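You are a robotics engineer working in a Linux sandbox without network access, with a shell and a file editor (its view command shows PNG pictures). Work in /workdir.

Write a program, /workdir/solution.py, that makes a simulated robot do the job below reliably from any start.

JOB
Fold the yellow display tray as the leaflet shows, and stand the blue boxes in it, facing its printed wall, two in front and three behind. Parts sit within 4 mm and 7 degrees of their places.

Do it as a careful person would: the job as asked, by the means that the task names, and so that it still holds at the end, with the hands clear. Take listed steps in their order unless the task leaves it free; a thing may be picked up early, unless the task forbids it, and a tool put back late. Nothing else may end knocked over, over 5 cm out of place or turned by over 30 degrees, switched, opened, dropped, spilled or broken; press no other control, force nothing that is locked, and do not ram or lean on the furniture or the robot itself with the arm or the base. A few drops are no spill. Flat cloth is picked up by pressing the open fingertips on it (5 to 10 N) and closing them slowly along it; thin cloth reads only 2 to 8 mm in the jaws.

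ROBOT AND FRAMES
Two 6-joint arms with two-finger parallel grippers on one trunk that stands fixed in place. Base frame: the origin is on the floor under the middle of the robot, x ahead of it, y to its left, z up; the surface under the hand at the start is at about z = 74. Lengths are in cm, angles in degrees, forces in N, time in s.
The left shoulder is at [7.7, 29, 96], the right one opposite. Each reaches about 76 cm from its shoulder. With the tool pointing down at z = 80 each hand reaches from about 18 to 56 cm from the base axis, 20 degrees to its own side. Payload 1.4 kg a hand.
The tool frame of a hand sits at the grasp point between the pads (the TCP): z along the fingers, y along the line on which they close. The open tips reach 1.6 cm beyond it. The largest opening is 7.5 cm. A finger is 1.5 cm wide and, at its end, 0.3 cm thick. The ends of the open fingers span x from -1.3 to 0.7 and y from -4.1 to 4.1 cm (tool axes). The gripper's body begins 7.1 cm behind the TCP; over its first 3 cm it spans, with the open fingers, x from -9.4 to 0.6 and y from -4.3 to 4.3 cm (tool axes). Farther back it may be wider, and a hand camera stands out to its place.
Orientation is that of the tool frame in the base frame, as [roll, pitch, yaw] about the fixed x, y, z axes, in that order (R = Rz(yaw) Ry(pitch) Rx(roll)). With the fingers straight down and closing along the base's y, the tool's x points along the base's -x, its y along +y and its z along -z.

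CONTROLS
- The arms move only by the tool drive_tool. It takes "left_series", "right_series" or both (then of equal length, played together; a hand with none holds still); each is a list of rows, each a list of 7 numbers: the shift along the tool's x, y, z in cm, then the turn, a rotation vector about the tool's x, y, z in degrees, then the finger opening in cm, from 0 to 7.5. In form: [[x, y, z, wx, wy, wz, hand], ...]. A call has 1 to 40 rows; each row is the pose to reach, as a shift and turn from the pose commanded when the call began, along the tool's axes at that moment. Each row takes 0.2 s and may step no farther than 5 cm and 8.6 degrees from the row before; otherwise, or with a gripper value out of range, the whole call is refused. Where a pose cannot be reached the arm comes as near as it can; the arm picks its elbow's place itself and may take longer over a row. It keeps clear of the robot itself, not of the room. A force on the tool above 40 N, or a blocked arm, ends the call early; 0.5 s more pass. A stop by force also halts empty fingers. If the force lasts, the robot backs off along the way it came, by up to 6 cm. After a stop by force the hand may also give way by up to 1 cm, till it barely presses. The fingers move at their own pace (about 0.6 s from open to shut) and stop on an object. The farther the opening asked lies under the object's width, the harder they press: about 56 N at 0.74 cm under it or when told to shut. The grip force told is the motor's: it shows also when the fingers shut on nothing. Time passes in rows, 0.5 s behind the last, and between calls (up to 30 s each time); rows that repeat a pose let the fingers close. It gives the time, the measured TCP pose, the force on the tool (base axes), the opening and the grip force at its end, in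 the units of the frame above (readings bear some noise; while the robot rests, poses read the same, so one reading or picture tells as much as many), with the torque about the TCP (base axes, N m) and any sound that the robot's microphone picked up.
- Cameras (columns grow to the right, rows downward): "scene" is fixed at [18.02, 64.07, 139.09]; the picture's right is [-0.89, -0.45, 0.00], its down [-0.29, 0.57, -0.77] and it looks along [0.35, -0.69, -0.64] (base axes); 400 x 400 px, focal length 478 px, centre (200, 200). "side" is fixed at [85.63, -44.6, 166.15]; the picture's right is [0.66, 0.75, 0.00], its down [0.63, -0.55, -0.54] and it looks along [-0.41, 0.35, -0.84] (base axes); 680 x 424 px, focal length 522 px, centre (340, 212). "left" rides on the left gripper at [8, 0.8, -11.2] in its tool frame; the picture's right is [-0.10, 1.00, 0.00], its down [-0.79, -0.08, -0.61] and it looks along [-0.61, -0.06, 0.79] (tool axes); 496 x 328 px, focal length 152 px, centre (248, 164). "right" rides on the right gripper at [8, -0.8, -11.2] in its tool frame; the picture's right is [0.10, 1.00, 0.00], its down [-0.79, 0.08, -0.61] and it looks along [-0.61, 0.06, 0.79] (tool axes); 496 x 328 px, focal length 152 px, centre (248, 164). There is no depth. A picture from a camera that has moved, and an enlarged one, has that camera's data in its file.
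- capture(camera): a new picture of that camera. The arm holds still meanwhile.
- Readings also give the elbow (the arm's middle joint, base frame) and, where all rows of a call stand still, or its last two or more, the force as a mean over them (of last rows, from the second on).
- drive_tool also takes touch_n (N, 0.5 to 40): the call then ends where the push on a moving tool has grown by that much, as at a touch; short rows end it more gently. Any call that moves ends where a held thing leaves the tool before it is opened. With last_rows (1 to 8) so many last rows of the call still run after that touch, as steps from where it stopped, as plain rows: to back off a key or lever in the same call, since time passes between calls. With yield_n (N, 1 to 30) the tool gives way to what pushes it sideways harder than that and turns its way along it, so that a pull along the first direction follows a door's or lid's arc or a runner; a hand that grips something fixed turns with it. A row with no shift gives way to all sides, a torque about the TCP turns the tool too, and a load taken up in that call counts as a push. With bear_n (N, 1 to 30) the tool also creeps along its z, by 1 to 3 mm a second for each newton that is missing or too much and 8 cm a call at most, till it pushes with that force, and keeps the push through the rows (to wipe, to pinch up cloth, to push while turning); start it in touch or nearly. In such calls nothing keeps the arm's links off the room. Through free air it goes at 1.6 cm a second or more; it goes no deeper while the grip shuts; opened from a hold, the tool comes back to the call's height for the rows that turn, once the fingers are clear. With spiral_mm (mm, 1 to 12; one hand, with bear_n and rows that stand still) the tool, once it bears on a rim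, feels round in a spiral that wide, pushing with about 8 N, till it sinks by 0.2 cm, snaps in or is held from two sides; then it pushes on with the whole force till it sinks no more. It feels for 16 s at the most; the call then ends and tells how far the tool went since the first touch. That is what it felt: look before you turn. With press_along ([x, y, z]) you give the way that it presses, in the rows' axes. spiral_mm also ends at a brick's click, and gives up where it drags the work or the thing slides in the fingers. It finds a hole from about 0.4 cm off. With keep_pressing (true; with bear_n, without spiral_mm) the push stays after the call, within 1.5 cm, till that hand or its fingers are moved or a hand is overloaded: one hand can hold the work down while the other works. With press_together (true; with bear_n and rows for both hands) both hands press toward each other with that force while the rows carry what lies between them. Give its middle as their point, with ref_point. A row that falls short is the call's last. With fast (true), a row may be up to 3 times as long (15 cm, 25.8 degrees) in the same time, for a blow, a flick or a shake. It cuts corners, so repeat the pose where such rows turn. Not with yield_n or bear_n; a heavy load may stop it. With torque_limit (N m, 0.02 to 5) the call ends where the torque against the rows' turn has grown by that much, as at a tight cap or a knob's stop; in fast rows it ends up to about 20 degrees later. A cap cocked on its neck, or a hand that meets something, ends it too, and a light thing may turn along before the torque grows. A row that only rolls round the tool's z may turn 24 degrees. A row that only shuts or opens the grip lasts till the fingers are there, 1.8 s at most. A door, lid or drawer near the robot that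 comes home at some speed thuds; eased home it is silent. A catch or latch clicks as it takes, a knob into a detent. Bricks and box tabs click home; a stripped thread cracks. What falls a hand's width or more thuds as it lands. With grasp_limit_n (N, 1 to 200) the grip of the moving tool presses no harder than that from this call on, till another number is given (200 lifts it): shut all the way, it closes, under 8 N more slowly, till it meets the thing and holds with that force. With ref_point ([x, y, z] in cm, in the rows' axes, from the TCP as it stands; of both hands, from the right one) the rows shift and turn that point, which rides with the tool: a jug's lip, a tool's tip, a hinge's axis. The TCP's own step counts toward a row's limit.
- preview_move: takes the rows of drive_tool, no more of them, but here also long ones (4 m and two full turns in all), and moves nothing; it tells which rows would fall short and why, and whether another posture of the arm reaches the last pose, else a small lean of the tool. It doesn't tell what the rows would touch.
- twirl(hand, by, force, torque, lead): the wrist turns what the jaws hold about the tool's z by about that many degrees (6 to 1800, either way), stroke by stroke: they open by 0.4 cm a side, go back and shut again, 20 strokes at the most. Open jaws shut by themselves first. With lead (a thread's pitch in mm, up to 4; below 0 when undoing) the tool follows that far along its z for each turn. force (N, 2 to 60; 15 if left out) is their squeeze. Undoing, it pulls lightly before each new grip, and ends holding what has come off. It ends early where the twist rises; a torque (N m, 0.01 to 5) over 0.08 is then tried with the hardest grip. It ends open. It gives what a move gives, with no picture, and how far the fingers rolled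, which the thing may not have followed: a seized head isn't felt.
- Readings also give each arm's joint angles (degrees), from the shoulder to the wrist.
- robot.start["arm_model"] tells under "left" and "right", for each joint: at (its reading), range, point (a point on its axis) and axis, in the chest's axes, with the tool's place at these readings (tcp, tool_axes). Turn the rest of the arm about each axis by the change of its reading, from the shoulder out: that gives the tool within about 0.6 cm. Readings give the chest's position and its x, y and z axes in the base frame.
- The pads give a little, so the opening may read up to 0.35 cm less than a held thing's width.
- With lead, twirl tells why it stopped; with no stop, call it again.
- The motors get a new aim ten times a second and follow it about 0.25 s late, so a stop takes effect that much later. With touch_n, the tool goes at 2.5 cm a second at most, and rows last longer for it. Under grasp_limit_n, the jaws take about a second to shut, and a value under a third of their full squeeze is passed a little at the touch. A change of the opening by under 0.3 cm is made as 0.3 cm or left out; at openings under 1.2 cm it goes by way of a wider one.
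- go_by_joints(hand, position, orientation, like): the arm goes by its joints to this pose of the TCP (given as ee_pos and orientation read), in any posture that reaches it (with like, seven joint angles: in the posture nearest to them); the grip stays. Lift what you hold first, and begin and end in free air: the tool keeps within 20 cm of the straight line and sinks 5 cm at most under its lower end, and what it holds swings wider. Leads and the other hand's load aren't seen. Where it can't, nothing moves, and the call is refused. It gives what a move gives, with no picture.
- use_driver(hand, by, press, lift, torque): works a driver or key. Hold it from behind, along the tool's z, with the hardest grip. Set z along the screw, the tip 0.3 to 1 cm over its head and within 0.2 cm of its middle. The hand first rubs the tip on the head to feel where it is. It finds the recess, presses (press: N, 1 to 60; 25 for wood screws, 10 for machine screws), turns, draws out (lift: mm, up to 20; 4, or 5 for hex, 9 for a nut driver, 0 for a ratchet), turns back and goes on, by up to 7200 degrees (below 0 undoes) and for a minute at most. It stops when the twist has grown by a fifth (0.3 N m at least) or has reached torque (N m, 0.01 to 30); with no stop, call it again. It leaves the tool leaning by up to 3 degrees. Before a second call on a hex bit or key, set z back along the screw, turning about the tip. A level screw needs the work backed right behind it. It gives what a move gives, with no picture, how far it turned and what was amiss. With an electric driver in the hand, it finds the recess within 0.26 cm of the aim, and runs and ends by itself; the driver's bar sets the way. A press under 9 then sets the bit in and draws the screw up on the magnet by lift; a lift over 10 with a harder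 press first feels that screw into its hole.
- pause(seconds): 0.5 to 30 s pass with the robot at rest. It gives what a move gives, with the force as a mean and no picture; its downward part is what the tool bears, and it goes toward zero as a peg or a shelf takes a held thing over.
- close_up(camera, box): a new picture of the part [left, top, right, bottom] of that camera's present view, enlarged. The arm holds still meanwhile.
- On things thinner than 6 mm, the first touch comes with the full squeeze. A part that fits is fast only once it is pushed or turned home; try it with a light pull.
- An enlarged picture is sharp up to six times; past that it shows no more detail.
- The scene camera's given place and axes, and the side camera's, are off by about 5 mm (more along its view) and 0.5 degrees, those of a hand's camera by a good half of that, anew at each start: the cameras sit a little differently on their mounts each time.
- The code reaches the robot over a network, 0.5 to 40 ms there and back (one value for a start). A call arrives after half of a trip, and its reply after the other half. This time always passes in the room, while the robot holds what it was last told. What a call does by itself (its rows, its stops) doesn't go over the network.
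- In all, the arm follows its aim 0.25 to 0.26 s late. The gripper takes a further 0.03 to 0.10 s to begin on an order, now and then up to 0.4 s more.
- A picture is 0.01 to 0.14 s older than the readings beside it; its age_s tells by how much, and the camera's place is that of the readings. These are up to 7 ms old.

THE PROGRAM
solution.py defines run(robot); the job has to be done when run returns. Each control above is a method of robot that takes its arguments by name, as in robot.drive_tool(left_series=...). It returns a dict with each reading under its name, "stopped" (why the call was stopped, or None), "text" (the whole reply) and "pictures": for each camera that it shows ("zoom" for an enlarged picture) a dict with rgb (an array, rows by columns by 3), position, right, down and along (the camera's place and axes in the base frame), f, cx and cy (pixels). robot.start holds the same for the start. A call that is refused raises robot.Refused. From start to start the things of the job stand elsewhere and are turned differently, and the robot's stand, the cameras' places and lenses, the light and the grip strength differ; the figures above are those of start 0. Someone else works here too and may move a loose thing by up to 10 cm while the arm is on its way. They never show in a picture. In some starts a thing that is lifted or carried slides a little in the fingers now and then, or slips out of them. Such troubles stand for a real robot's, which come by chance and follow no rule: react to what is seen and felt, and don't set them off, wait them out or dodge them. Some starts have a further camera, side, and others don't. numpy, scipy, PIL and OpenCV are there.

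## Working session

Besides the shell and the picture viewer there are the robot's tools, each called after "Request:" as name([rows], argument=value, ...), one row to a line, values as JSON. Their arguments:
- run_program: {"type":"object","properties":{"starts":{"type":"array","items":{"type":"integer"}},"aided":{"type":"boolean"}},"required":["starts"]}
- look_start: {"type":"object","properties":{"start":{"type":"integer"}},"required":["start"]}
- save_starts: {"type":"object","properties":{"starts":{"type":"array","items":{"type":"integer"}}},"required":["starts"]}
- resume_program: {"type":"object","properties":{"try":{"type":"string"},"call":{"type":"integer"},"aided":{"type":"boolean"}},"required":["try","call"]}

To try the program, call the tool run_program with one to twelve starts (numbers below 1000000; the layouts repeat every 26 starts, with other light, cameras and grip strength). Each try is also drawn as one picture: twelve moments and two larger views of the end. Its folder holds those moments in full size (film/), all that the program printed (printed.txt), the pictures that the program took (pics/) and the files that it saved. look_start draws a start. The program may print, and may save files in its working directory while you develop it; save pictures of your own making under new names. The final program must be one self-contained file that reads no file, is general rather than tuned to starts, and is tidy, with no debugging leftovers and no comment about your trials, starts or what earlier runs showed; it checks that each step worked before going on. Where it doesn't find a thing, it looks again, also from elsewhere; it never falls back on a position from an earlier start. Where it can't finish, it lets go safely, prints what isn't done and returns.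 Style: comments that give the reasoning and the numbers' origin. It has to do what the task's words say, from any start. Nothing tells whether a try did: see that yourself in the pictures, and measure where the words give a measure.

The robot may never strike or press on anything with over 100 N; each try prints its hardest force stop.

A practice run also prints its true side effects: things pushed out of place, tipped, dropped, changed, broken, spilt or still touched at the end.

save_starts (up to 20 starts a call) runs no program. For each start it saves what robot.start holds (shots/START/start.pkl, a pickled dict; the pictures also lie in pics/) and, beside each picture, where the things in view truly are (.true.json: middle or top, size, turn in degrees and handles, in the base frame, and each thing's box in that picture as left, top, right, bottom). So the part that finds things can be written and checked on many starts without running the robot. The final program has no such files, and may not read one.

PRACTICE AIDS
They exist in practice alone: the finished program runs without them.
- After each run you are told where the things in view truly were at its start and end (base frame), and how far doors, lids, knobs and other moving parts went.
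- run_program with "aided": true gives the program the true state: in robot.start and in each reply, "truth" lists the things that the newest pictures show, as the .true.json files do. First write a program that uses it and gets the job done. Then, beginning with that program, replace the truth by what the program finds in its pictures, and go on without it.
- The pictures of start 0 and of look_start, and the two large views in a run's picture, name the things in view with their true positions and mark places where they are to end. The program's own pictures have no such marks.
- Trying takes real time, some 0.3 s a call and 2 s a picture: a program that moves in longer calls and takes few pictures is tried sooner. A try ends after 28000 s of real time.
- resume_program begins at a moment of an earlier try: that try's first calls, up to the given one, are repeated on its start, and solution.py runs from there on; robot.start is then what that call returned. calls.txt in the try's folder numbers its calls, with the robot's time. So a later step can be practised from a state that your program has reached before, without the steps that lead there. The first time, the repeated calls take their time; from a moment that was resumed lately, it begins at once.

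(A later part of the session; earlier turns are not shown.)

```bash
    ALONG = facing(180, 6)   # jaws across the tray
    CORNER = 0.45            # from the middle of a finger's end to that corner

    # Ways of the finger nearer the tray's middle round an end wall, as (distance beyond the end's
    # crease, height, roll, opening, force outward, force upward).
    # Under the bent flap, then up and in till the outer wall stands against the ears:
    LIFT = [(9.3, 0.7, 38, 0, -0.5, 0), (6.6, 0.7, 38, 0, -2, 0), (6.2, 2.2, 35, 0, -1, 1.5),
            (5.3, 3.8, 28, 0, -1.5, 1.5), (4, 5.2, 22, 0, -2, 1.5), (2.1, 6.2, 15, 0, -2.5, 1),
            (-0.4, 6.5, 10, 0, -3.5, 0)]
    # Of the two creases on top the outer is the stiffer, and gives only to a push right by it:
    BREAK = [(-0.7, 6.1, 10, 0, -6, -12), (-1.1, 5.3, 10, 0, -3, -16), (-1.8, 4, 10, 0, 2, -8),
             (-1.8, 5.5, 10, 0, 0, -2), (0, 7.2, 20, 0, -2, 0), (2.2, 7.5, 30, 0, -1, 0),
             (5.5, 7, 38, 0, 0, 0), (5.5, 9, 38, 4.4, 0, 0)]
    # One finger rolls the inner wall down while the other backs the outer wall:
    ROLL = [(2, 8, 38, 4.4, -1, 0), (-1, 7.2, 36, 4.6, -1.5, -1.5), (-2.8, 5.6, 30, 4.6, -1.5, -2),
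            (-3.2, 4.2, 18, 4.4, -1, -3), (-3.2, 2.2, 0, 3.7, 0, -2)]
    # The jaws shut while they rise a little, which keeps the tabs from jamming on the floor:
    SQUEEZE = ([(-2.2, 2.2, 2, 2.5, 0, -1)] * 2 + [(-1.4, 2.4, 4, 1.6, 0, 0)] * 2
               + [(-0.85, 2.6, 2, 0.9, 0, 0)] * 2 + [(-0.55, 2.6, 0, 0.3, 0, 0)] * 4
               + [(-0.55, 1.6, -4, 0.3, 0, -12)] * 2)

    def __init__(self, bench, porter):
        self.bench, self.porter, self.body, self.arms = bench, porter, bench.body, bench.arms

    @property
    def tray(self):
        return self.bench.tray

    def move(self, sx, poses, **how):
        self.body.move({self.arms[sx]: [self.tray.pose(sx, pose) for pose in poses]}, **how)

    def travel(self, sx, pose):
        self.body.travel({self.arms[sx]: self.tray.pose(sx, pose)})

    def reaches(self, sx, pose, room=5.0):
        return self.arms[sx].reaches(self.tray.pose(sx, pose), room=room)

    def lag(self, sx):
        """Where the fingertips are, from where they were sent, in the mirrored tray's frame."""
        arm = self.arms[sx]
        return (arm.now.p - arm.aim.p) @ self.tray.R * [sx, 1, 1]

    def look(self, sx, R, options=()):
        """Look at the tray from over one end, and at whether a box has been put in the way."""
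        arm, bench = self.arms[sx], self.bench
        pose = self.tray.pose(sx, Pose(np.array([14.0, -1.0, 13.0]), R))
        if not arm.reaches(pose):
            pose = Tray(HOME).pose(sx, Pose(np.array([14.0, 0.0, 15.0]), R))
        if arm.aim.p[2] < TABLE_Z + 6.5:
            bench.rise(arm)
        self.body.travel({arm: pose})
        view = self.body.look(arm)
        bench.see_tray([view], options)
        if find_boxes([view], self.elbow_room(), bench.boxes, 1):
            bench.count_boxes()

    def elbow_room(self):
        return footprint([self.tray.point(part) for part in ELBOW_ROOM])

    def at_home(self, slack=1.0):
        return (np.abs(self.tray.state[:3] - HOME) < slack * np.array([1.2, 2.0, 3.0])).all()

    def make_room(self):
        """See that the tray is at home, with no box in the hands' way."""
        for attempt in range(6):
            if self.at_home(1 if 0 < attempt < 3 else 2):
                self.porter.clear(self.elbow_room())
                return
            self.slide_home()
        raise Trouble("the tray would not slide")

    def slide_home(self):
        """Both hands press on the floor and draw the tray along: the pads grip the card better
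        than the card grips the table."""
        start = self.tray.state
        stages = [Tray(np.r_[start[:3] + t * (HOME - start[:3]), start[3:]])
                  for t in np.linspace(0, 1, 9)]
        swept = footprint([part for stage in stages for part in stage.parts()])
        self.porter.clear(distance_map(swept) < 1.5)
        near = -4.0 if start[Tray.WALLS[-1]] < 5 else -1.0
        paths = {}
        for sx, arm in self.arms.items():
            ways = ([stage.pose(sx, Pose(np.array([6.5, near, 0.3]), facing(90, tilt, 15)))
                     for stage in stages] for tilt in (5, 15, 25, 35))
            way = next((way for way in ways if arm.reaches(way[0].raised(11), *way)), None)
            if not way:
                raise Trouble("the tray is out of reach")
            run = way[-1].p - way[0].p
            drag = np.r_[3 * run / max(np.linalg.norm(run), 3) - 8 * Z, 0, 0, 0]
            paths[arm] = ([way[0].raised(11), way[0].raised(1.5), way[0],
                           way[0]._replace(load=drag * [0, 0, 1, 0, 0, 0])]
                          + [pose._replace(load=drag) for pose in way[1:]] + [way[-1]] * 2)
        low = [arm for arm in paths if arm.aim.p[2] < OVER_BOXES - 1]
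        if low:
            self.bench.rise(*low)
        self.body.travel({arm: path[0] for arm, path in paths.items()})
        self.body.move({arm: path[1:2] for arm, path in paths.items()}, step=2.0)
        self.body.move({arm: path[2:] for arm, path in paths.items()}, step=0.7)
        self.bench.rise(*paths)
        self.look(1, self.ACROSS)

    def hold(self, sx, x, y):
        """Pin the floor with shut fingers, unless they do so already."""
        arm = self.arms[sx]
        pose = Pose(np.array([x, y, 0.3]), facing(90, 5, 15))
        if arm.aim.load[2] < -10 and np.linalg.norm(arm.aim.p - self.tray.pose(sx, pose).p) < 1:
            return
        if arm.aim.p[2] < TABLE_Z + 9:
            self.bench.rise(arm)
        self.travel(sx, pose.raised(11))
        self.move(sx, [pose.raised(1.5)], step=2.0)
        self.move(sx, [pose, pose._replace(load=np.r_[-20 * Z, 0, 0, 0])], step=0.7)

    def pinch_up(self, sx, crease, out, R, length, angle, roll, stiffness):
        """Lift a panel that lies too low to get a finger under. One finger pins the card just
        inside the crease, the other is drawn against the panel's edge, and the hand rolls about
        the first. stiffness (N cm a radian) is the moment that the roll is given."""
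        arm, axis = self.arms[sx], np.cross(out, Z)
        pin, span = crease - 0.9 * out, length * cos(angle) + 0.9
        gap = min(7.4, span + 0.8)
        heel = 4.0 if angle < 4 else 0.0  # N on the outer finger, lest it ride over the edge

        def at(point, turn, gap, force=(0, 0, 0), moment=0.0, width=None):
            return finger_at(point, rot(axis, turn) @ R, -out, gap, force, moment * axis, width,
                             self.CORNER)

        def pinned():
            hand = arm.now
            ends = [self.tray.local(hand.p + hand.R @ [self.CORNER, s * arm.width / 2, 0])
                    * [sx, 1, 0] + CARD * Z for s in SIDES]
            return min(ends, key=lambda end: end @ out)

        down = -(20 + heel) * Z
        self.travel(sx, at(pin + 7 * Z, -2, gap))
        self.move(sx, [at(pin + 1.5 * Z, -2, gap)], step=2.0)
        self.move(sx, [at(pin, -2, gap), at(pin, -2, gap, down, -heel * gap)], step=0.8)
        self.move(sx, [at(pin, -2, 0.0, down, -heel * span, span)] * 6, grip=12)
        width = arm.width
        if width < span - 1.0:  # the finger missed the edge
            roll = 0
        else:
            while not self.reaches(sx, at(pin, roll, 0.0, width=width), 6) and roll > 10:
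                roll -= 1
            self.move(sx, [at(pin, r, 0.0, (-3 * out - 20 * Z) * np.interp(angle + r, [30, 60], [1, 0.7]),
                              stiffness * np.radians(min(r + 2, 0.4 * (angle + r) + 7)), width)
                           for r in np.linspace(0, roll, 8)], turn=4.0)
        # Opening while rolling back, still pinning, lets the panel go without shoving the tray.
        width, pin = arm.width, pinned()
        gaps = np.linspace(width, min(7.4, max(width + 2.5, span - 0.5)), 6)
        self.move(sx, [at(pin, r, g, -8 * Z) for r, g in zip(np.linspace(roll, roll / 2, 6), gaps)][1:],
                  turn=7.0)
        pin = pinned()
        self.move(sx, [at(pin, roll / 2, gaps[-1]), at(pin + Z, roll / 2, gaps[-1]),
                       at(pin + 7 * Z, 0, gaps[-1])], step=2.0)

    def flap_height(self, sx):
        """How high the underside of an end flap's free edge is."""
        return self.tray.end_parts(sx)[2][4:, 2].min()

    def bend_flap(self, sx):
        """Crease an end flap while the blank is flat, so that a finger can get under it later."""
        inner = Tray.ENDS[sx][2]
        self.pinch_up(sx, np.array([16.9, 0, CARD]), X, self.ACROSS, 5.6,
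                      max(0, self.tray.state[inner]), 52, 35)
        self.look(sx, self.ACROSS, [(inner, [20, 0, 10, 30])])

    def raise_wall(self, sy):
        """Take a long wall one stage further, with the right hand while the left one holds."""
        wall = Tray.WALLS[sy]
        angle = max(0, self.tray.state[wall])
        # The fingers are wedges that widen away from the robot: the back wall must pass them.
        self.hold(-1, 8, -2.5 if sy > 0 else 1)
        ears = []
        if angle < 21:
            self.pinch_up(1, np.array([7, sy * WALL_Y, CARD]), sy * Y, self.ALONG, WALL, angle,
                          28 if angle < 6 else 52, 55)
        elif angle < 58:
            self.wring_wall(sy, angle)
        else:
            self.press_wall_over(sy, angle)
            ears = [(Tray.EARS[sx, sy], [-35, -15, 0]) for sx in SIDES]  # the ends push them out
        self.look(1, self.ALONG, [(wall, np.arange(0, 101, 10))] + ears)

    def wring_wall(self, sy, angle):
        """Gather a half-raised wall upright between the jaws and roll it on to 140 degrees."""
        out, crease = sy * Y, np.array([7, sy * WALL_Y, CARD / 2])
        axis, pin = np.cross(out, Z), crease - 0.9 * out + CARD / 2 * Z
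        gap = min(7.4, WALL * cos(angle) + 2)

        def at(point, turn, gap, push=0.0):
            return finger_at(point, rot(axis, turn) @ self.ALONG, -out, gap, -push * Z, edge=self.CORNER)

        def astride(turn, share=1.0, gap=0.6, height=1.3):
            moment = share * 55 * np.radians(0.4 * (turn + 88) + 7) * axis
            return finger_at(crease + height * rot(axis, turn) @ Z, rot(axis, turn) @ self.ALONG,
                             -out, gap, moment=moment, width=0, edge=self.CORNER)

        self.travel(1, at(pin + 7 * Z, 0, gap))
        self.move(1, [at(pin, 0, gap), at(pin, 0, gap, 12)]
                  + [at(pin + 0.4 * out, turn, g, 12)
                     for g, turn in zip(np.linspace(gap - 1.5, 0.6, 8), (4, 8, 10, 10, 10, 8, 6, 4))]
                  + [at(pin + 0.4 * out, 4, 0.6, 6)] * 2, grip=40)
        if self.arms[1].width > 1.5:
            raise Trouble("a long wall did not come upright in the jaws")
        roll = next((r for r in range(55, 20, -1) if self.reaches(1, astride(r))), 20)
        self.move(1, [astride(r) for r in np.linspace(4, roll, 9)], turn=6.0)
        self.move(1, [astride(roll + t * (-8 - roll), 1 - t) for t in np.linspace(0, 1, 9)]
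                  + [astride(-8, 0, 2.5)] * 2 + [astride(-8, 0, 2.5, 7)], step=2.0, turn=8.0)

    def press_wall_over(self, sy, angle):
        """Push a standing wall on to 150 degrees with a fingertip, so that it comes back upright.
        From 137 degrees on its ears bear on the end flaps, which takes some 20 N more."""
        out, crease, radius = sy * Y, np.array([6, sy * WALL_Y, CARD / 2]), 4.4
        last, lead = 150 if angle < 78 else 153, np.zeros(3)

        def at(turn, moment=0.0, shift=np.zeros(3)):
            along, push = out * cos(turn) + Z * sin(turn), Z * cos(turn) - out * sin(turn)
            force = moment / radius * (push - 0.3 * along * np.clip((turn - 90) / 20, 0, 1))
            return finger_at(crease + radius * along - CARD / 2 * push + shift, self.ALONG, out, 3.2,
                             force, edge=self.CORNER)

        self.travel(1, at(angle - 15, 0, 4 * Z))
        self.move(1, [at(angle - 15)])
        for turn in (95, 110, 122, 134, 142, 146, last):
            moment = 55 * np.radians(min(turn - angle, 0.4 * turn + 7))
            self.move(1, [at(turn, moment * np.interp(turn, [134, 148], [0.6, 1.6]), lead)])
            lead = lead - 0.7 * out * (out @ (self.lag(1) + lead))  # keeps the tip on its arc
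        self.move(1, [at(turn, 0.67 * max(0, turn - 83)) for turn in np.linspace(last, 75, 8)[1:]]
                  + [at(75, 0, 4 * Z)], step=1.5)

    def turn_ear(self, sx, sy):
        """Take an ear by its end from above and swing it to 162 degrees."""
        arm, ear = self.arms[sx], Tray.EARS[sx, sy]
        radius, height = (5.2, 2.4) if sy < 0 else (5.4, 2.7)
        crease = np.array([EAR_X, sy * WALL_Y, CARD / 2 + height])

        def at(turn, gap=0.0, bent=0.0, hand_turn=None):
            hand_turn = turn if hand_turn is None else hand_turn
            load = np.r_[0, 0, -1.0 * (gap == 0 and turn > 40), 0, 0, -sy * 8 * np.radians(bent)]
            return Pose(crease + radius * rot(Z, -sy * turn) @ X,
                        facing(90 + sy * (90 - hand_turn)), gap, load)

        self.hold(-sx, 6.5, -0.6)
        angle = self.tray.state[ear]
        # Wide jaws gather an ear that points farther out than the wrist can turn.
        first = next((t for t in np.arange(max(0, angle), 90, 2) if self.reaches(sx, at(t), 3)), 0)
        wide = at(max(angle + 10, -25) if angle < 0 else angle, 6.5, hand_turn=first)
        self.travel(sx, wide.raised(6))
        self.move(sx, [wide, at(max(angle, first - 10), 3, hand_turn=first)] + [at(first)] * 9, grip=15)
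        reached = first
        for stage in (np.linspace(max(first, 15), 90, 6), (105, 120, 140, 162)):
            self.move(sx, [at(turn, bent=0.4 * turn + 9) for turn in stage])
            if not 0.1 < arm.width < 0.8:
                break
            reached = stage[-1]
        self.move(sx, [at(turn, bent=max(0, turn - 80)) for turn in np.linspace(stage[-1], 85, 7)]
                  + [at(83, 2.5)] * 3 + [at(83, 2.5).raised(6)])
        self.look(sx, self.ACROSS, [(ear, [max(angle, 0.57 * (reached - 15)), angle, -35, 0, 25])])

    def close_end(self, sx):
        """Raise an end wall, roll its inner wall over the ears and press the tabs home."""
        arm, end = self.arms[sx], Tray.ENDS[sx]

        def way(*points):  # 0.2 cm further out allows for the finger's thickness
            return [finger_at(np.array([END_X[0] + out + 0.2, 0, up]), facing(90, 5, roll), -X, gap,
                              (push_out, 0, push_up))
                    for out, up, roll, gap, push_out, push_up in points]

        self.hold(-sx, 6.5, -0.6)
        if self.tray.state[end[0]] < 80:
            self.travel(sx, *way((12.5, 11, 35, 0, 0, 0)))
            self.move(sx, way((12.5, 2.5, 35, 0, 0, 0)), step=2.0)
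            self.move(sx, way((12.5, 0.7, 35, 0, 0, 0), *self.LIFT), grip=40)
            self.move(sx, way(*self.BREAK))
            self.move(sx, way(*self.ROLL))
            self.move(sx, way(*self.SQUEEZE))
            self.body.move({arm: [arm.now._replace(gap=0.3)] * 2})  # unload before letting go
            height = self.tray.local(arm.now.p)[2]
            self.move(sx, way(*[(-2, height, 0, 3.5, 0, 0)] * 2, (-2, 12, 0, 3.5, 0, 0)))
            self.look(sx, self.ACROSS, [(end, [(90, 75, 105), (50, 50, 55), (50, 10, 30), (0, 0, 20)])])
        if self.tray.state[end[0]] >= 80 and self.press_home(sx):
            held = end + [Tray.EARS[sx, sy] for sy in SIDES]
            if self.tray.locked[Tray.ENDS[-sx][0]]:
                held += Tray.WALLS.values()
            self.tray.state[held], self.tray.locked[held] = 90, True
        self.look(sx, self.ALONG, [] if self.tray.locked[end[0]] else [(end, [(90, 75, 105), (50, 50, 55)])])

    def press_home(self, sx):
        """Press on an end wall's top, a little harder each time, till its tabs click. The fingers'
        ends lie across the wall, which is the way that they slip off least."""
        arm = self.arms[sx]
        top = Pose(np.array([END_X[0] - 0.35, 0, 5.5]), facing(180), 1.5)
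        self.travel(sx, top.raised(4))
        self.move(sx, [top.raised(0.8)])
        lead = np.zeros(3)
        for push in (4, 9, 14, 18, 22):
            lead = (lead - 0.7 * (self.lag(sx) + lead)) * [1, 1, 0]
            self.move(sx, [top._replace(p=top.p + lead, load=np.r_[-push * Z, 0, 0, 0])], step=0.4)
            if self.lag(sx)[2] < -0.8 or push >= 18 and self.clicks() >= 2:
                break
        self.bench.rise(arm)
        return self.clicks() >= 2

    def clicks(self):
        """The tabs that have clicked since the last end was locked; an end has two."""
        locked = sum(self.tray.locked[Tray.ENDS[sx][0]] for sx in SIDES)
        return self.body.heard.count("click") - 2 * locked


E
cat > prog/p5.py <<'E'
# ---------------------------------------------------------------- the job

class Job:
    def __init__(self, robot):
        self.refused = robot.Refused
        self.bench = Bench(robot)
        self.porter = Porter(self.bench)
        self.folder = Folder(self.bench, self.porter)

    def let_go(self):
        """Set down what the hands hold, unload and open them, and lift them clear."""
        bench = self.bench
        for arm in bench.arms.values():
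            if arm.aim.load[2] == Porter.WEIGHT and arm.width > 3:
                while arm.aim.p[2] > max(TABLE_Z + 1, arm.now.p[2] - 0.7):
                    bench.body.move({arm: [arm.aim.raised(-1)]}, step=0.5)
            gap = min(7.5, arm.width + 1.2) if arm.width > 0.1 else 0.0
            bench.body.move({arm: [arm.now._replace(gap=arm.aim.gap)] + [arm.now._replace(gap=gap)] * 3})
        bench.park(*bench.arms.values())

    def until(self, what, done, step, tries):
        """Repeat a step till it is done. After any trouble, let go and look at everything anew."""
        why = "it did not hold"
        for _ in range(tries):
            if done():
                return
            try:
                step()
            except (Trouble, self.refused) as trouble:
                why = str(trouble)
                print(f"{what}: {why}; looking again")
                self.let_go()
                self.bench.count_boxes()
        if not done():
            raise Trouble(f"{what} and all after it: {why}")

    def fold(self):
        folder, tray = self.folder, self.bench.tray

        def with_room(step, *sides):
            return lambda: (folder.make_room(), step(*sides))

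        for sx in SIDES:
            self.until("creasing an end flap", lambda: folder.flap_height(sx) > 1.45,
                       with_room(folder.bend_flap, sx), 8)
        for sy in SIDES:
            self.until("raising a long wall", lambda: tray.state[Tray.WALLS[sy]] > 85,
                       with_room(folder.raise_wall, sy), 12)
        for sx, sy in itertools.product((-1, 1), repeat=2):
            self.until("folding an ear in", lambda: tray.state[Tray.EARS[sx, sy]] > 70,
                       with_room(folder.turn_ear, sx, sy), 5)
        for sx in SIDES:
            self.until("locking an end wall", lambda: tray.locked[Tray.ENDS[sx][0]],
                       with_room(folder.close_end, sx), 5)

    def misfit(self, box, index):
        """How far a box is from a place, as a share of the 4 mm and 7 degrees allowed."""
        place = self.bench.place(index)
        return max(np.linalg.norm((box.middle - place.middle)[:2]) / 0.4,
                   abs(wrap(box.yaw - place.yaw, 180)) / 7, 0 if box.standing else np.inf)

    def next_place(self, misfit=0.55):
        """The first place in the leaflet's order that no box fills well."""
        return next((index for index in range(len(PLACES))
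                     if min(self.misfit(box, index) for box in self.bench.boxes) > misfit), None)

    def fill_next(self):
        bench, porter, index = self.bench, self.porter, self.next_place()
        place = bench.place(index)
        loose = [box for box in bench.boxes
                 if all(self.misfit(box, i) > 3 for i in range(len(PLACES)) if i != index)]
        loose.sort(key=lambda box: (not bench.floor_under(box.middle),
                                    np.linalg.norm(box.middle - place.middle)))
        if not porter.carry(loose[0], lambda: [bench.place(index)]):
            porter.set_aside(loose[0], footprint([]))

    def run(self):
        self.bench.survey()
        self.fold()
        self.until("standing the boxes in the tray", lambda: self.next_place() is None,
                   self.fill_next, 25)
        self.bench.park(*self.bench.arms.values())


def run(robot):
    job = Job(robot)
    try:
        job.run()
        print("Done: the tray is locked and the five boxes stand in their places.")
    except (Trouble, robot.Refused) as trouble:
        print(f"Not done: {trouble}")
        job.let_go()
E
sed -i 's/^from scipy.spatial.transform import Rotation/from scipy.spatial.distance import cdist\nfrom scipy.spatial.transform import Rotation/' prog/p1.py
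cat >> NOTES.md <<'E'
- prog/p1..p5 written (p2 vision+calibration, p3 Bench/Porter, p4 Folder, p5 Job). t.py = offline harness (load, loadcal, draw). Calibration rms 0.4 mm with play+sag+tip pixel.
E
python3 t2.py
cat > t5.py <<'E'
from t import *
B,H,T=loadcal(9)
for a in B.arms.values(): a.errors=np.zeros(18)
for home in [(38.5,-3.4,-98),(38.5,-1.5,-94),(38.5,0,-90),(37,-1.5,-94),(36,-1.5,-92),(36,0,-90),(40,-1.5,-94)]:
    T=Tray(home); o=[]
    ok=lambda sx,p,room:B.arms[sx].reaches(T.pose(sx,p),room=room)
    for sy in(-1,1):
        out=sy*Y; ax=np.cross(out,Z); c=np.array([7,sy*6.9,.25])
        o.append(max(r for r in range(75) if ok(1,finger_at(c-.9*out,rot(ax,r)@Folder.ALONG,-out,6),6)))
        o.append(max(r for r in range(75) if ok(1,finger_at(c+1.3*rot(ax,r)@Z,rot(ax,r)@Folder.ALONG,-out,0),5)))
    o.append(hand_balls(T.pose(1,finger_at(c,rot(ax,55)@Folder.ALONG,-out,0)))[:,0].min().round())
    for sx in(1,-1):
        o.append(max(r for r in range(75) if ok(sx,finger_at(np.array([16,0,.25]),rot(-Y,r)@Folder.ACROSS,-X,6.5),6)))
        o.append(min(t for t in range(-40,60) if ok(sx,Pose(np.array([11,-6.9,2.5])+5.2*rot(Z,t)@X,facing(t)),3)))
    print(home,'front pinch/wring, back pinch/wring, minx, R flap, R ear, L flap, L ear',o)
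E
python3 t5.py
```

```text
0 3.3 [ 0.08 -2.31  0.88] [0.26 1.26 0.95] [ 0.18 -0.71  0.81] [ 0.12 -0.25  0.88] [ 0.3  -1.09  0.98]
1 3.5 [0.07 0.2  0.9 ] [ 0.06 -0.3   0.93] [ 0.08 -1.19  0.93] [ 0.09 -0.25  0.75] [0.02 0.34 0.94]
2 3.2 [0.26 0.26 0.94] [0.27 2.   0.86] [0.23 1.22 0.91] [ 0.29 -1.38  0.93] [ 0.21 -1.51  0.89]
4 3.5 [ 0.21 -0.92  0.98] [0.09 0.37 0.94] [0.09 0.08 0.84] [0.09 0.44 0.81] [ 0.06 -0.38  0.8 ]
7 3.5 [0.14 0.75 0.94] [ 0.09 -0.01  0.95] [ 0.06 -0.27  0.94] [ 0.07 -0.74  0.81] [ 0.11 -1.84  0.64]
9 3.0 [0.02 0.05 0.93] [0.12 2.07 0.95] [ 0.06 -0.44  0.89] [ 0.05 -1.2   0.87] [ 0.15 -1.03  0.89]
(38.5, -3.4, -98) front pinch/wring, back pinch/wring, minx, R flap, R ear, L flap, L ear [45, 44, 74, 74, np.float64(29.0), 54, 1, 51, -9]
(38.5, -1.5, -94) front pinch/wring, back pinch/wring, minx, R flap, R ear, L flap, L ear [43, 41, 74, 74, np.float64(30.0), 53, -1, 52, -7]
(38.5, 0, -90) front pinch/wring, back pinch/wring, minx, R flap, R ear, L flap, L ear [40, 38, 74, 74, np.float64(30.0), 53, -4, 53, -4]
(37, -1.5, -94) front pinch/wring, back pinch/wring, minx, R flap, R ear, L flap, L ear [45, 43, 74, 74, np.float64(28.0), 55, 0, 54, -6]
(36, -1.5, -92) front pinch/wring, back pinch/wring, minx, R flap, R ear, L flap, L ear [45, 44, 74, 73, np.float64(27.0), 56, -2, 53, -2]
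(36, 0, -90) front pinch/wring, back pinch/wring, minx, R flap, R ear, L flap, L ear [44, 42, 74, 73, np.float64(27.0), 55, -2, 55, -2]
(40, -1.5, -94) front pinch/wring, back pinch/wring, minx, R flap, R ear, L flap, L ear [40, 38, 74, 74, np.float64(31.0), 52, -2, 51, -8]
```

```bash
cd /workdir && ls && wc prog/*.py && cat prog/p1.py
```

```text
bx.py
col.py
dev.py
fitcal.py
lay.py
ls.py
o.py
pics
plan.py
prog
rect.py
runs
shots
solution.py
src
start0
t.py
t1.py
t2.py
t3.py
t4.py
t5.py
  368  2350 17457 prog/p1.py
  484  3151 24443 prog/p2.py
  366  2066 17667 prog/p3.py
  326  2422 17696 prog/p4.py
   92   389  4042 prog/p5.py
 1636 10378 81305 total
"""Fold the yellow display tray as the leaflet shows and stand the five blue boxes in it.

The arms first calibrate themselves on the flat blank, whose outline is known. They set the
boxes aside, slide the blank to where both wrists can roll over it, and follow the leaflet:
long walls, ears, end walls, inner walls till the tabs click, three boxes behind, two in front.
Each step begins with a fresh look, is checked by sight, touch or sound, and is done again
where it fell short.

Units are cm, degrees and N. In the tray's own frame X runs along its length to the robot's
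right, Y away from the robot and Z up from the table; sx and sy (+1 or -1) name its sides.
"""
import itertools
from collections import namedtuple

import cv2
import numpy as np
from scipy.optimize import least_squares
from scipy.spatial.distance import cdist
from scipy.spatial.transform import Rotation

X, Y, Z = np.eye(3)
SIDES = (1, -1)
TABLE_Z = 74.0

# The blank, measured in rectified pictures.
CARD = 0.25                      # thickness
WALL_Y, WALL = 6.9, 5.37         # a long wall's crease, and its height
EAR_X = 11.0                     # an ear's crease
END_X = (11.3, 16.65, 17.35)     # the creases of an end: outer wall, its top, inner wall
END_TIP = 22.5                   # the inner wall's free edge

BOX = np.array([5.4, 3.6, 8.2])
# The leaflet's view from above, in its order: the row at the back, then the one in front.
PLACES = [(6.65, 3.05), (0, 3.05), (-6.65, 3.05), (3.33, -3.05), (-3.33, -3.05)]


class Trouble(Exception):
    """A step did not go as planned."""


# ---------------------------------------------------------------- geometry

def rot(axis, angle):
    x, y, z = np.asarray(axis, float) / np.linalg.norm(axis)
    k, t = np.array([[0, -z, y], [z, 0, -x], [-y, x, 0]]), np.radians(angle)
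    return np.eye(3) + np.sin(t) * k + (1 - np.cos(t)) * k @ k


def from_rotvec(vector):
    return Rotation.from_rotvec(vector, degrees=True).as_matrix()


def rotvec(R):
    return Rotation.from_matrix(R).as_rotvec(degrees=True)


def sin(angle):
    return np.sin(np.radians(angle))


def cos(angle):
    return np.cos(np.radians(angle))


def wrap(angle, period=360.0):
    return (angle + period / 2) % period - period / 2


def turn_between(axis, a, b):
    """The turn about a unit axis that takes a toward b."""
    return np.degrees(np.arctan2(np.linalg.det([axis, a, b]), a @ b - (a @ axis) * (b @ axis)))


def facing(heading, tilt=0.0, roll=0.0):
    """Tool axes with the fingers down and the jaws across the heading. The camera looks along
    the heading; tilt swings the tips that way, and roll swings them to its left."""
    return rot(Z, heading) @ rot(X, roll) @ rot(Y, -tilt) @ np.diag([-1.0, 1.0, -1.0])


# ---------------------------------------------------------------- the arms

TIP = np.array([0.1, 0.0, 1.6])  # the point between the fingers' ends, from the TCP


class Pose(namedtuple("Pose", "p R gap load", defaults=(0.0, np.zeros(6)))):
    """Where the fingertips are to be, the opening, and the force and moment (N cm) that they
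    are to exert there."""

    def raised(self, by):
        return self._replace(p=self.p + by * Z)

    def toward(self, other, t):
        return Pose(self.p + t * (other.p - self.p),
                    from_rotvec(t * rotvec(other.R @ self.R.T)) @ self.R,
                    other.gap, self.load + t * (other.load - self.load))


class Chain:
    """An arm's kinematics up to the fingertips, from robot.start["arm_model"]."""

    JOINTS = [0, 1, 3, 4, 5, 6]  # the model's third joint is fixed

    def __init__(self, model, chest):
        self.q0 = np.array(model["at"])[self.JOINTS]
        self.limits = np.array(model["range"])[self.JOINTS]
        self.points = np.array(model["point"])[self.JOINTS] + chest
        self.axes = np.array(model["axis"])[self.JOINTS]
        self.axes /= np.linalg.norm(self.axes, axis=1)[:, None]
        self.R = Rotation.from_matrix(np.array(model["tool_axes"]).T).as_matrix()
        self.tip = np.array(model["tcp"]) + chest + self.R @ TIP

    def forward(self, q):
        """The tips' place, the tool's axes, and a point on and the direction of each joint."""
        R, t, points, axes = np.eye(3), np.zeros(3), [], []
        turns = from_rotvec(self.axes * (q - self.q0)[:, None])
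        for point, axis, turn in zip(self.points, self.axes, turns):
            points.append(R @ point + t)
            axes.append(R @ axis)
            t = t + R @ (point - turn @ point)
            R = R @ turn
        return R @ self.tip + t, R @ self.R, np.array(points), np.array(axes)

    def estimate(self, p, R):
        """Joint angles in closed form: joints two to four are parallel, the last two cross."""
        a, c, n = self.axes, self.points, self.axes[1]
        D = R @ self.R.T
        wrist0 = c[5] + a[5] * (a[5] @ (c[4] - c[5]))
        wrist = p + D @ (wrist0 - self.tip) - c[0]
        d0 = turn_between(a[0], wrist0 - c[0], wrist)
        D, wrist = rot(a[0], -d0) @ D, c[0] + rot(a[0], -d0) @ wrist
        now = turn_between(a[4], n, a[5])
        d4 = np.sign(now) * np.degrees(np.arccos(np.clip(n @ D @ a[5], -1, 1))) - now
        pitch = turn_between(n, rot(a[4], d4) @ a[5], D @ a[5])
        d5 = turn_between(a[5], a[4], rot(a[4], -d4) @ rot(n, -pitch) @ D @ a[4])
        upper, fore = c[2] - c[1], c[3] - c[2]
        span = wrist - rot(n, pitch) @ (wrist0 - c[3]) - c[1]
        bent = (span @ span - upper @ upper - fore @ fore) / (
            2 * np.linalg.norm(upper) * np.linalg.norm(fore))
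        now = turn_between(n, upper, fore)
        d2 = np.sign(now) * np.degrees(np.arccos(np.clip(bent, -1, 1))) - now
        d1 = turn_between(n, upper + rot(n, d2) @ fore, span)
        d3 = pitch - d1 - d2
        return wrap(self.q0 + [d0, d1, d2 * np.sign(n @ a[2]), d3 * np.sign(n @ a[3]), d4, d5])

    def inverse(self, p, R):
        """Joint angles, and the degrees left to the nearest stop (below 0: out of reach)."""
        q = self.estimate(p, R)
        for _ in range(6):
            p1, R1, points, axes = self.forward(q)
            miss = np.r_[p - p1, 20 * np.radians(rotvec(R @ R1.T))]  # 20 cm: the hand's length
            if not 0.01 < np.linalg.norm(miss) < 2:
                break
            J = np.vstack([np.cross(axes, p1 - points).T, 20 * axes.T])
            q = q + np.degrees(np.linalg.solve(J.T @ J + np.eye(6), J.T @ miss))
        room = min((q - self.limits[:, 0]).min(), (self.limits[:, 1] - q).min())
        return q, room if np.linalg.norm(miss) < 0.1 else -1.0


def hand_balls(pose):
    """Balls (x, y, z, radius) that cover the fingers, the gripper and its camera."""
    finger = [(0.1, 1.1, 0.5), (-0.2, 0, 0.7), (-0.5, -1.5, 1), (-0.6, -3.3, 1.2),
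              (-2.2, -3.6, 1), (-0.9, -5.5, 1.5), (-3.5, -5.7, 1.5), (-6, -6.6, 1.2)]
    balls = [(x, s * (pose.gap + r) / 2, z, r) for s in SIDES for x, z, r in finger]
    balls += [(x, y, -8.6, 1.9) for x in (-7.9, -5.5, -3.2, -0.9) for y in (-2.9, 0, 2.9)]
    balls += [(-4.3, 0, z, 3.2) for z in (-12, -14.5, -17)] + [(-8.3, 0, -11.3, 2.2)]
    balls += [(x, 0, -12.3, 1) for x in (0, 2, 4, 6)] + [(8.3, 0, -11.7, 2)]
    balls = np.array(balls)
    return np.c_[(balls[:, :3] - TIP) @ pose.R.T + pose.p, balls[:, 3]]


def clearance(a, b):
    """The least distance between two sets of balls."""
    apart = np.linalg.norm(a[:, None, :3] - b[None, :, :3], axis=2)
    return (apart - a[:, None, 3] - b[None, :, 3]).min()


class Arm:
    """One arm: what it reads, how that differs from the truth, and what it was last told."""

    # Measured on the arms, joint by joint: how far friction leaves the reading behind the
    # command, and play the link behind the reading (degrees); the sag under the hand's weight
    # that the reading misses (degrees a cm of lever); and the stiffness (N cm a radian).
    FRICTION = np.array([0.2, 0.7, 0.6, 0.5, 0.35, 0.35])
    PLAY = np.array([0.165, 0.03, 0, 0.035, 0.083, 0])
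    SAG = np.array([0, 0.022, 0, 0.056, 0.085, 0])
    STIFFNESS = np.array([8000.0, 8000, 8000, 1000, 1000, 1000])
    MIDDLE = np.array([45.0, 0.0, TABLE_Z])  # the stand's lean is reckoned about this point

    def __init__(self, name, start):
        self.name = name
        self.sx = 1 if name == "right" else -1
        self.chain = Chain(start["arm_model"][name], np.array(start["chest position"]))
        # Joint offsets (6), the stand's shift and lean (3 + 3), the camera's on its mount (3 + 3).
        self.errors = np.zeros(18)
        self.sense = np.zeros(6)  # the way that each joint last moved
        self.read(start)
        self.restart(float(np.clip(self.width, 0, 7.5)))

    def read(self, reply):
        R = Rotation.from_euler("xyz", reply[self.name + "_orientation"], degrees=True).as_matrix()
        self.width = reply[self.name + "_grip_width"]
        self.reading = Pose(np.array(reply[self.name + "_ee_pos"]) + R @ TIP, R, self.width)
        q = np.array(reply[self.name + "_joint angles"])[Chain.JOINTS]
        self.rounding = self.reading.p - self.chain.forward(q)[0]
        self.q = q - self.PLAY * self.sense

    def restart(self, gap):
        """After any stop the robot takes the measured pose as the commanded one."""
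        self.sent = self.reading._replace(gap=gap)
        self.aim = self.now._replace(gap=gap)
        self.aim_q = self.q

    def sag(self, q):
        p, R, points, axes = self.chain.forward(q)
        weight_at = p + R @ [-3.5, 0, -15]
        return self.SAG * (np.cross(Z, weight_at - points) * axes).sum(1)

    def pose_at(self, q, rounding=0.0):
        """Where the fingertips truly are at these joint readings."""
        q = q + self.errors[:6]
        p, R = self.chain.forward(q + self.sag(q))[:2]
        lean = from_rotvec(self.errors[9:12])
        return Pose(self.MIDDLE + lean @ (p - self.MIDDLE) + self.errors[6:9] + rounding, lean @ R)

    @property
    def now(self):
        return self.pose_at(self.q, self.rounding)._replace(gap=self.width)

    def solve(self, pose):
        """The joint readings for a true pose, and their room as Chain.inverse gives it."""
        back = from_rotvec(self.errors[9:12]).T
        p = self.MIDDLE + back @ (pose.p - self.errors[6:9] - self.MIDDLE)
        q, room = self.chain.inverse(p, back @ pose.R)
        q = q - self.sag(q) - self.errors[:6]
        limits = self.chain.limits
        return q, min(room, (q - limits[:, 0]).min(), (limits[:, 1] - q).min())

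    def reaches(self, *poses, room=4.0):
        return all(self.solve(pose)[1] >= room for pose in poses)

    def command(self, q, pose):
        """What to tell the soft joints so that they get to q and exert the pose's load."""
        self.sense = np.clip(self.sense + (q - self.aim_q) / 0.1, -1, 1)
        self.aim, self.aim_q = pose, q
        p, _, points, axes = self.chain.forward(q + self.errors[:6])
        torques = np.cross(axes, p - points) @ pose.load[:3] + axes @ pose.load[3:]
        lead = (self.FRICTION + self.PLAY) * self.sense + np.degrees(torques / self.STIFFNESS)
        return Pose(*self.chain.forward(q + lead)[:2], pose.gap)

    def balls(self, q, gap):
        """Balls that cover the hand, the wrist, the forearm and the upper arm."""
        _, _, c, axes = self.chain.forward(q + self.errors[:6])
        c = c + self.errors[6:9]
        links = [[*(c[4] + 1.5 * np.sign(axes[4] @ (c[4] - c[3])) * axes[4]), 3.7],
                 [*(c[3] + c[4]) / 2, 3.5]]
        links += [[*(c[3] + t * (c[2] - c[3])), 4.2] for t in np.linspace(0, 1, 8)]
        links += [[*(c[1] + t * (c[2] - c[1])), 4.8] for t in np.linspace(0, 1, 7)]
        return np.vstack([hand_balls(self.pose_at(q)._replace(gap=gap)), links])


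class Body:
    """Both arms, moved in true coordinates."""

    def __init__(self, robot):
        self.robot = robot
        self.arms = {1: Arm("right", robot.start), -1: Arm("left", robot.start)}
        self.heard = ""

    def take(self, reply):
        for arm in self.arms.values():
            if arm.name + "_ee_pos" in reply:
                arm.read(reply)
        self.heard += str(reply.get("heard") or "")
        return reply

    def move(self, paths, step=1.0, turn=5.0, grip=None):
        """Lead each arm of paths through its poses, by at most step cm, turn degrees and
        2 N a row. Nothing moves unless all of it is in reach and the arms stay apart."""
        arms = list(paths)
        rows = [[arm.aim for arm in arms]]
        for goals in zip(*paths.values()):
            pairs = list(zip(rows[-1], goals))
            count = max(max(np.linalg.norm(b.p - a.p) / step,
                            np.linalg.norm(rotvec(b.R @ a.R.T)) / turn,
                            np.linalg.norm((b.load - a.load) / [2, 2, 2, 30, 30, 30]))
                        for a, b in pairs)
            count = max(1, int(np.ceil(count - 1e-6)))
            rows += [[a.toward(b, k / count) for a, b in pairs] for k in range(1, count + 1)]
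        still = [arm.balls(arm.q, arm.width) for arm in self.arms.values() if arm not in arms]
        plan = []
        for row in rows[1:]:
            solved = [arm.solve(pose) for arm, pose in zip(arms, row)]
            if min(room for _, room in solved) < 0:
                raise Trouble("a pose is out of reach")
            plan.append([(arm, q, pose) for arm, (q, _), pose in zip(arms, solved, row)])
            if clearance(*[arm.balls(q, pose.gap) for arm, q, pose in plan[-1]], *still) < 0.3:
                raise Trouble("the arms would meet")
        self.send(arms, [[arm.command(q, pose) for arm, q, pose in row] for row in plan], grip)

    def send(self, arms, rows, grip):
        """Play commanded poses, cut to drive_tool's limits of 5 cm, 8.6 degrees and 40 rows."""
        while rows:
            fine = [[arm.sent for arm in arms]]
            for row in rows:
                pairs = list(zip(fine[-1], row))
                count = 1 + int(max(max(np.linalg.norm(b.p - a.p) / 4.6,
                                        np.linalg.norm(rotvec(b.R @ a.R.T)) / 8.4)
                                    for a, b in pairs))
                fine += [[a.toward(b, k / count) for a, b in pairs] for k in range(1, count + 1)]
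            rows = fine[1:]
            # A call's turn stays below half a circle, where a rotation vector would flip.
            batch = list(itertools.takewhile(
                lambda row: all(np.linalg.norm(rotvec(arm.sent.R.T @ pose.R)) < 150
                                for arm, pose in zip(arms, row)), rows[:40]))
            call = {} if grip is None else {"grasp_limit_n": grip}
            for arm, poses in zip(arms, zip(*batch)):
                p0, R0 = arm.sent[:2]
                call[arm.name + "_series"] = [
                    [float(v) for v in (*(R0.T @ (p - R @ TIP - p0) + TIP), *rotvec(R0.T @ R), gap)]
                    for p, R, gap, _ in poses]
                arm.sent = poses[-1]
            reply = self.take(self.robot.drive_tool(**call))
            why = reply.get("stopped") or ("out of reach" if "out of reach" in reply["text"] else "")
            if not why:
                rows = rows[len(batch):]
                continue
            if "left the tool" not in why:
                for arm in self.arms.values():
                    arm.restart(arm.sent.gap)
                raise Trouble(why)
            # Card that slides in the jaws ends a call too. Go on from that row, and give the
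            # other hand back the push that the stop took from it.
            idle = [arm for arm in self.arms.values() if arm not in arms]
            done = int(why.split("row ")[1].split()[0].strip(":")) - 1
            rows = [row + [arm.sent for arm in idle] for row in rows[done:]]
            arms = arms + idle
            for arm in arms:
                arm.sent = arm.reading._replace(gap=arm.sent.gap)

    def travel(self, goals, step=4.0):
        """Go through free air by the joints, so that no wrist winds past its stop, and never
        below the straight way's height. The last rows let the arm come to rest."""
        ends = {arm: arm.solve(goal) for arm, goal in goals.items()}
        if min(room for _, room in ends.values()) < 0:
            raise Trouble("a pose is out of reach")
        count = 1 + int(max(max(np.abs(q - arm.aim_q).max() / 7,
                                np.linalg.norm(goals[arm].p - arm.aim.p) / (0.85 * step))
                            for arm, (q, _) in ends.items()))
        paths = {arm: [] for arm in goals}
        for arm, goal in goals.items():
            for t in np.arange(1, count) / count:
                pose = arm.pose_at(arm.aim_q + t * (ends[arm][0] - arm.aim_q))._replace(gap=goal.gap)
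                level = pose.raised(max(0, arm.aim.toward(goal, t).p[2] - pose.p[2]))
                paths[arm].append(level if arm.reaches(level, room=0) else pose)
            paths[arm] += [goal] * 3
        self.move(paths, step, 8.0)

    def look(self, arm):
        picture = self.take(self.robot.capture(camera=arm.name))["pictures"][arm.name]
        return View(picture, self, arm)

    def look_from_room(self):
        """The fixed cameras are a centimetre or so off: good for finding, not for measuring."""
        names = [name for name in ("scene", "side") if name in self.robot.start["pictures"]]
        return [View(self.take(self.robot.capture(camera=name))["pictures"][name], self)
                for name in names]
```

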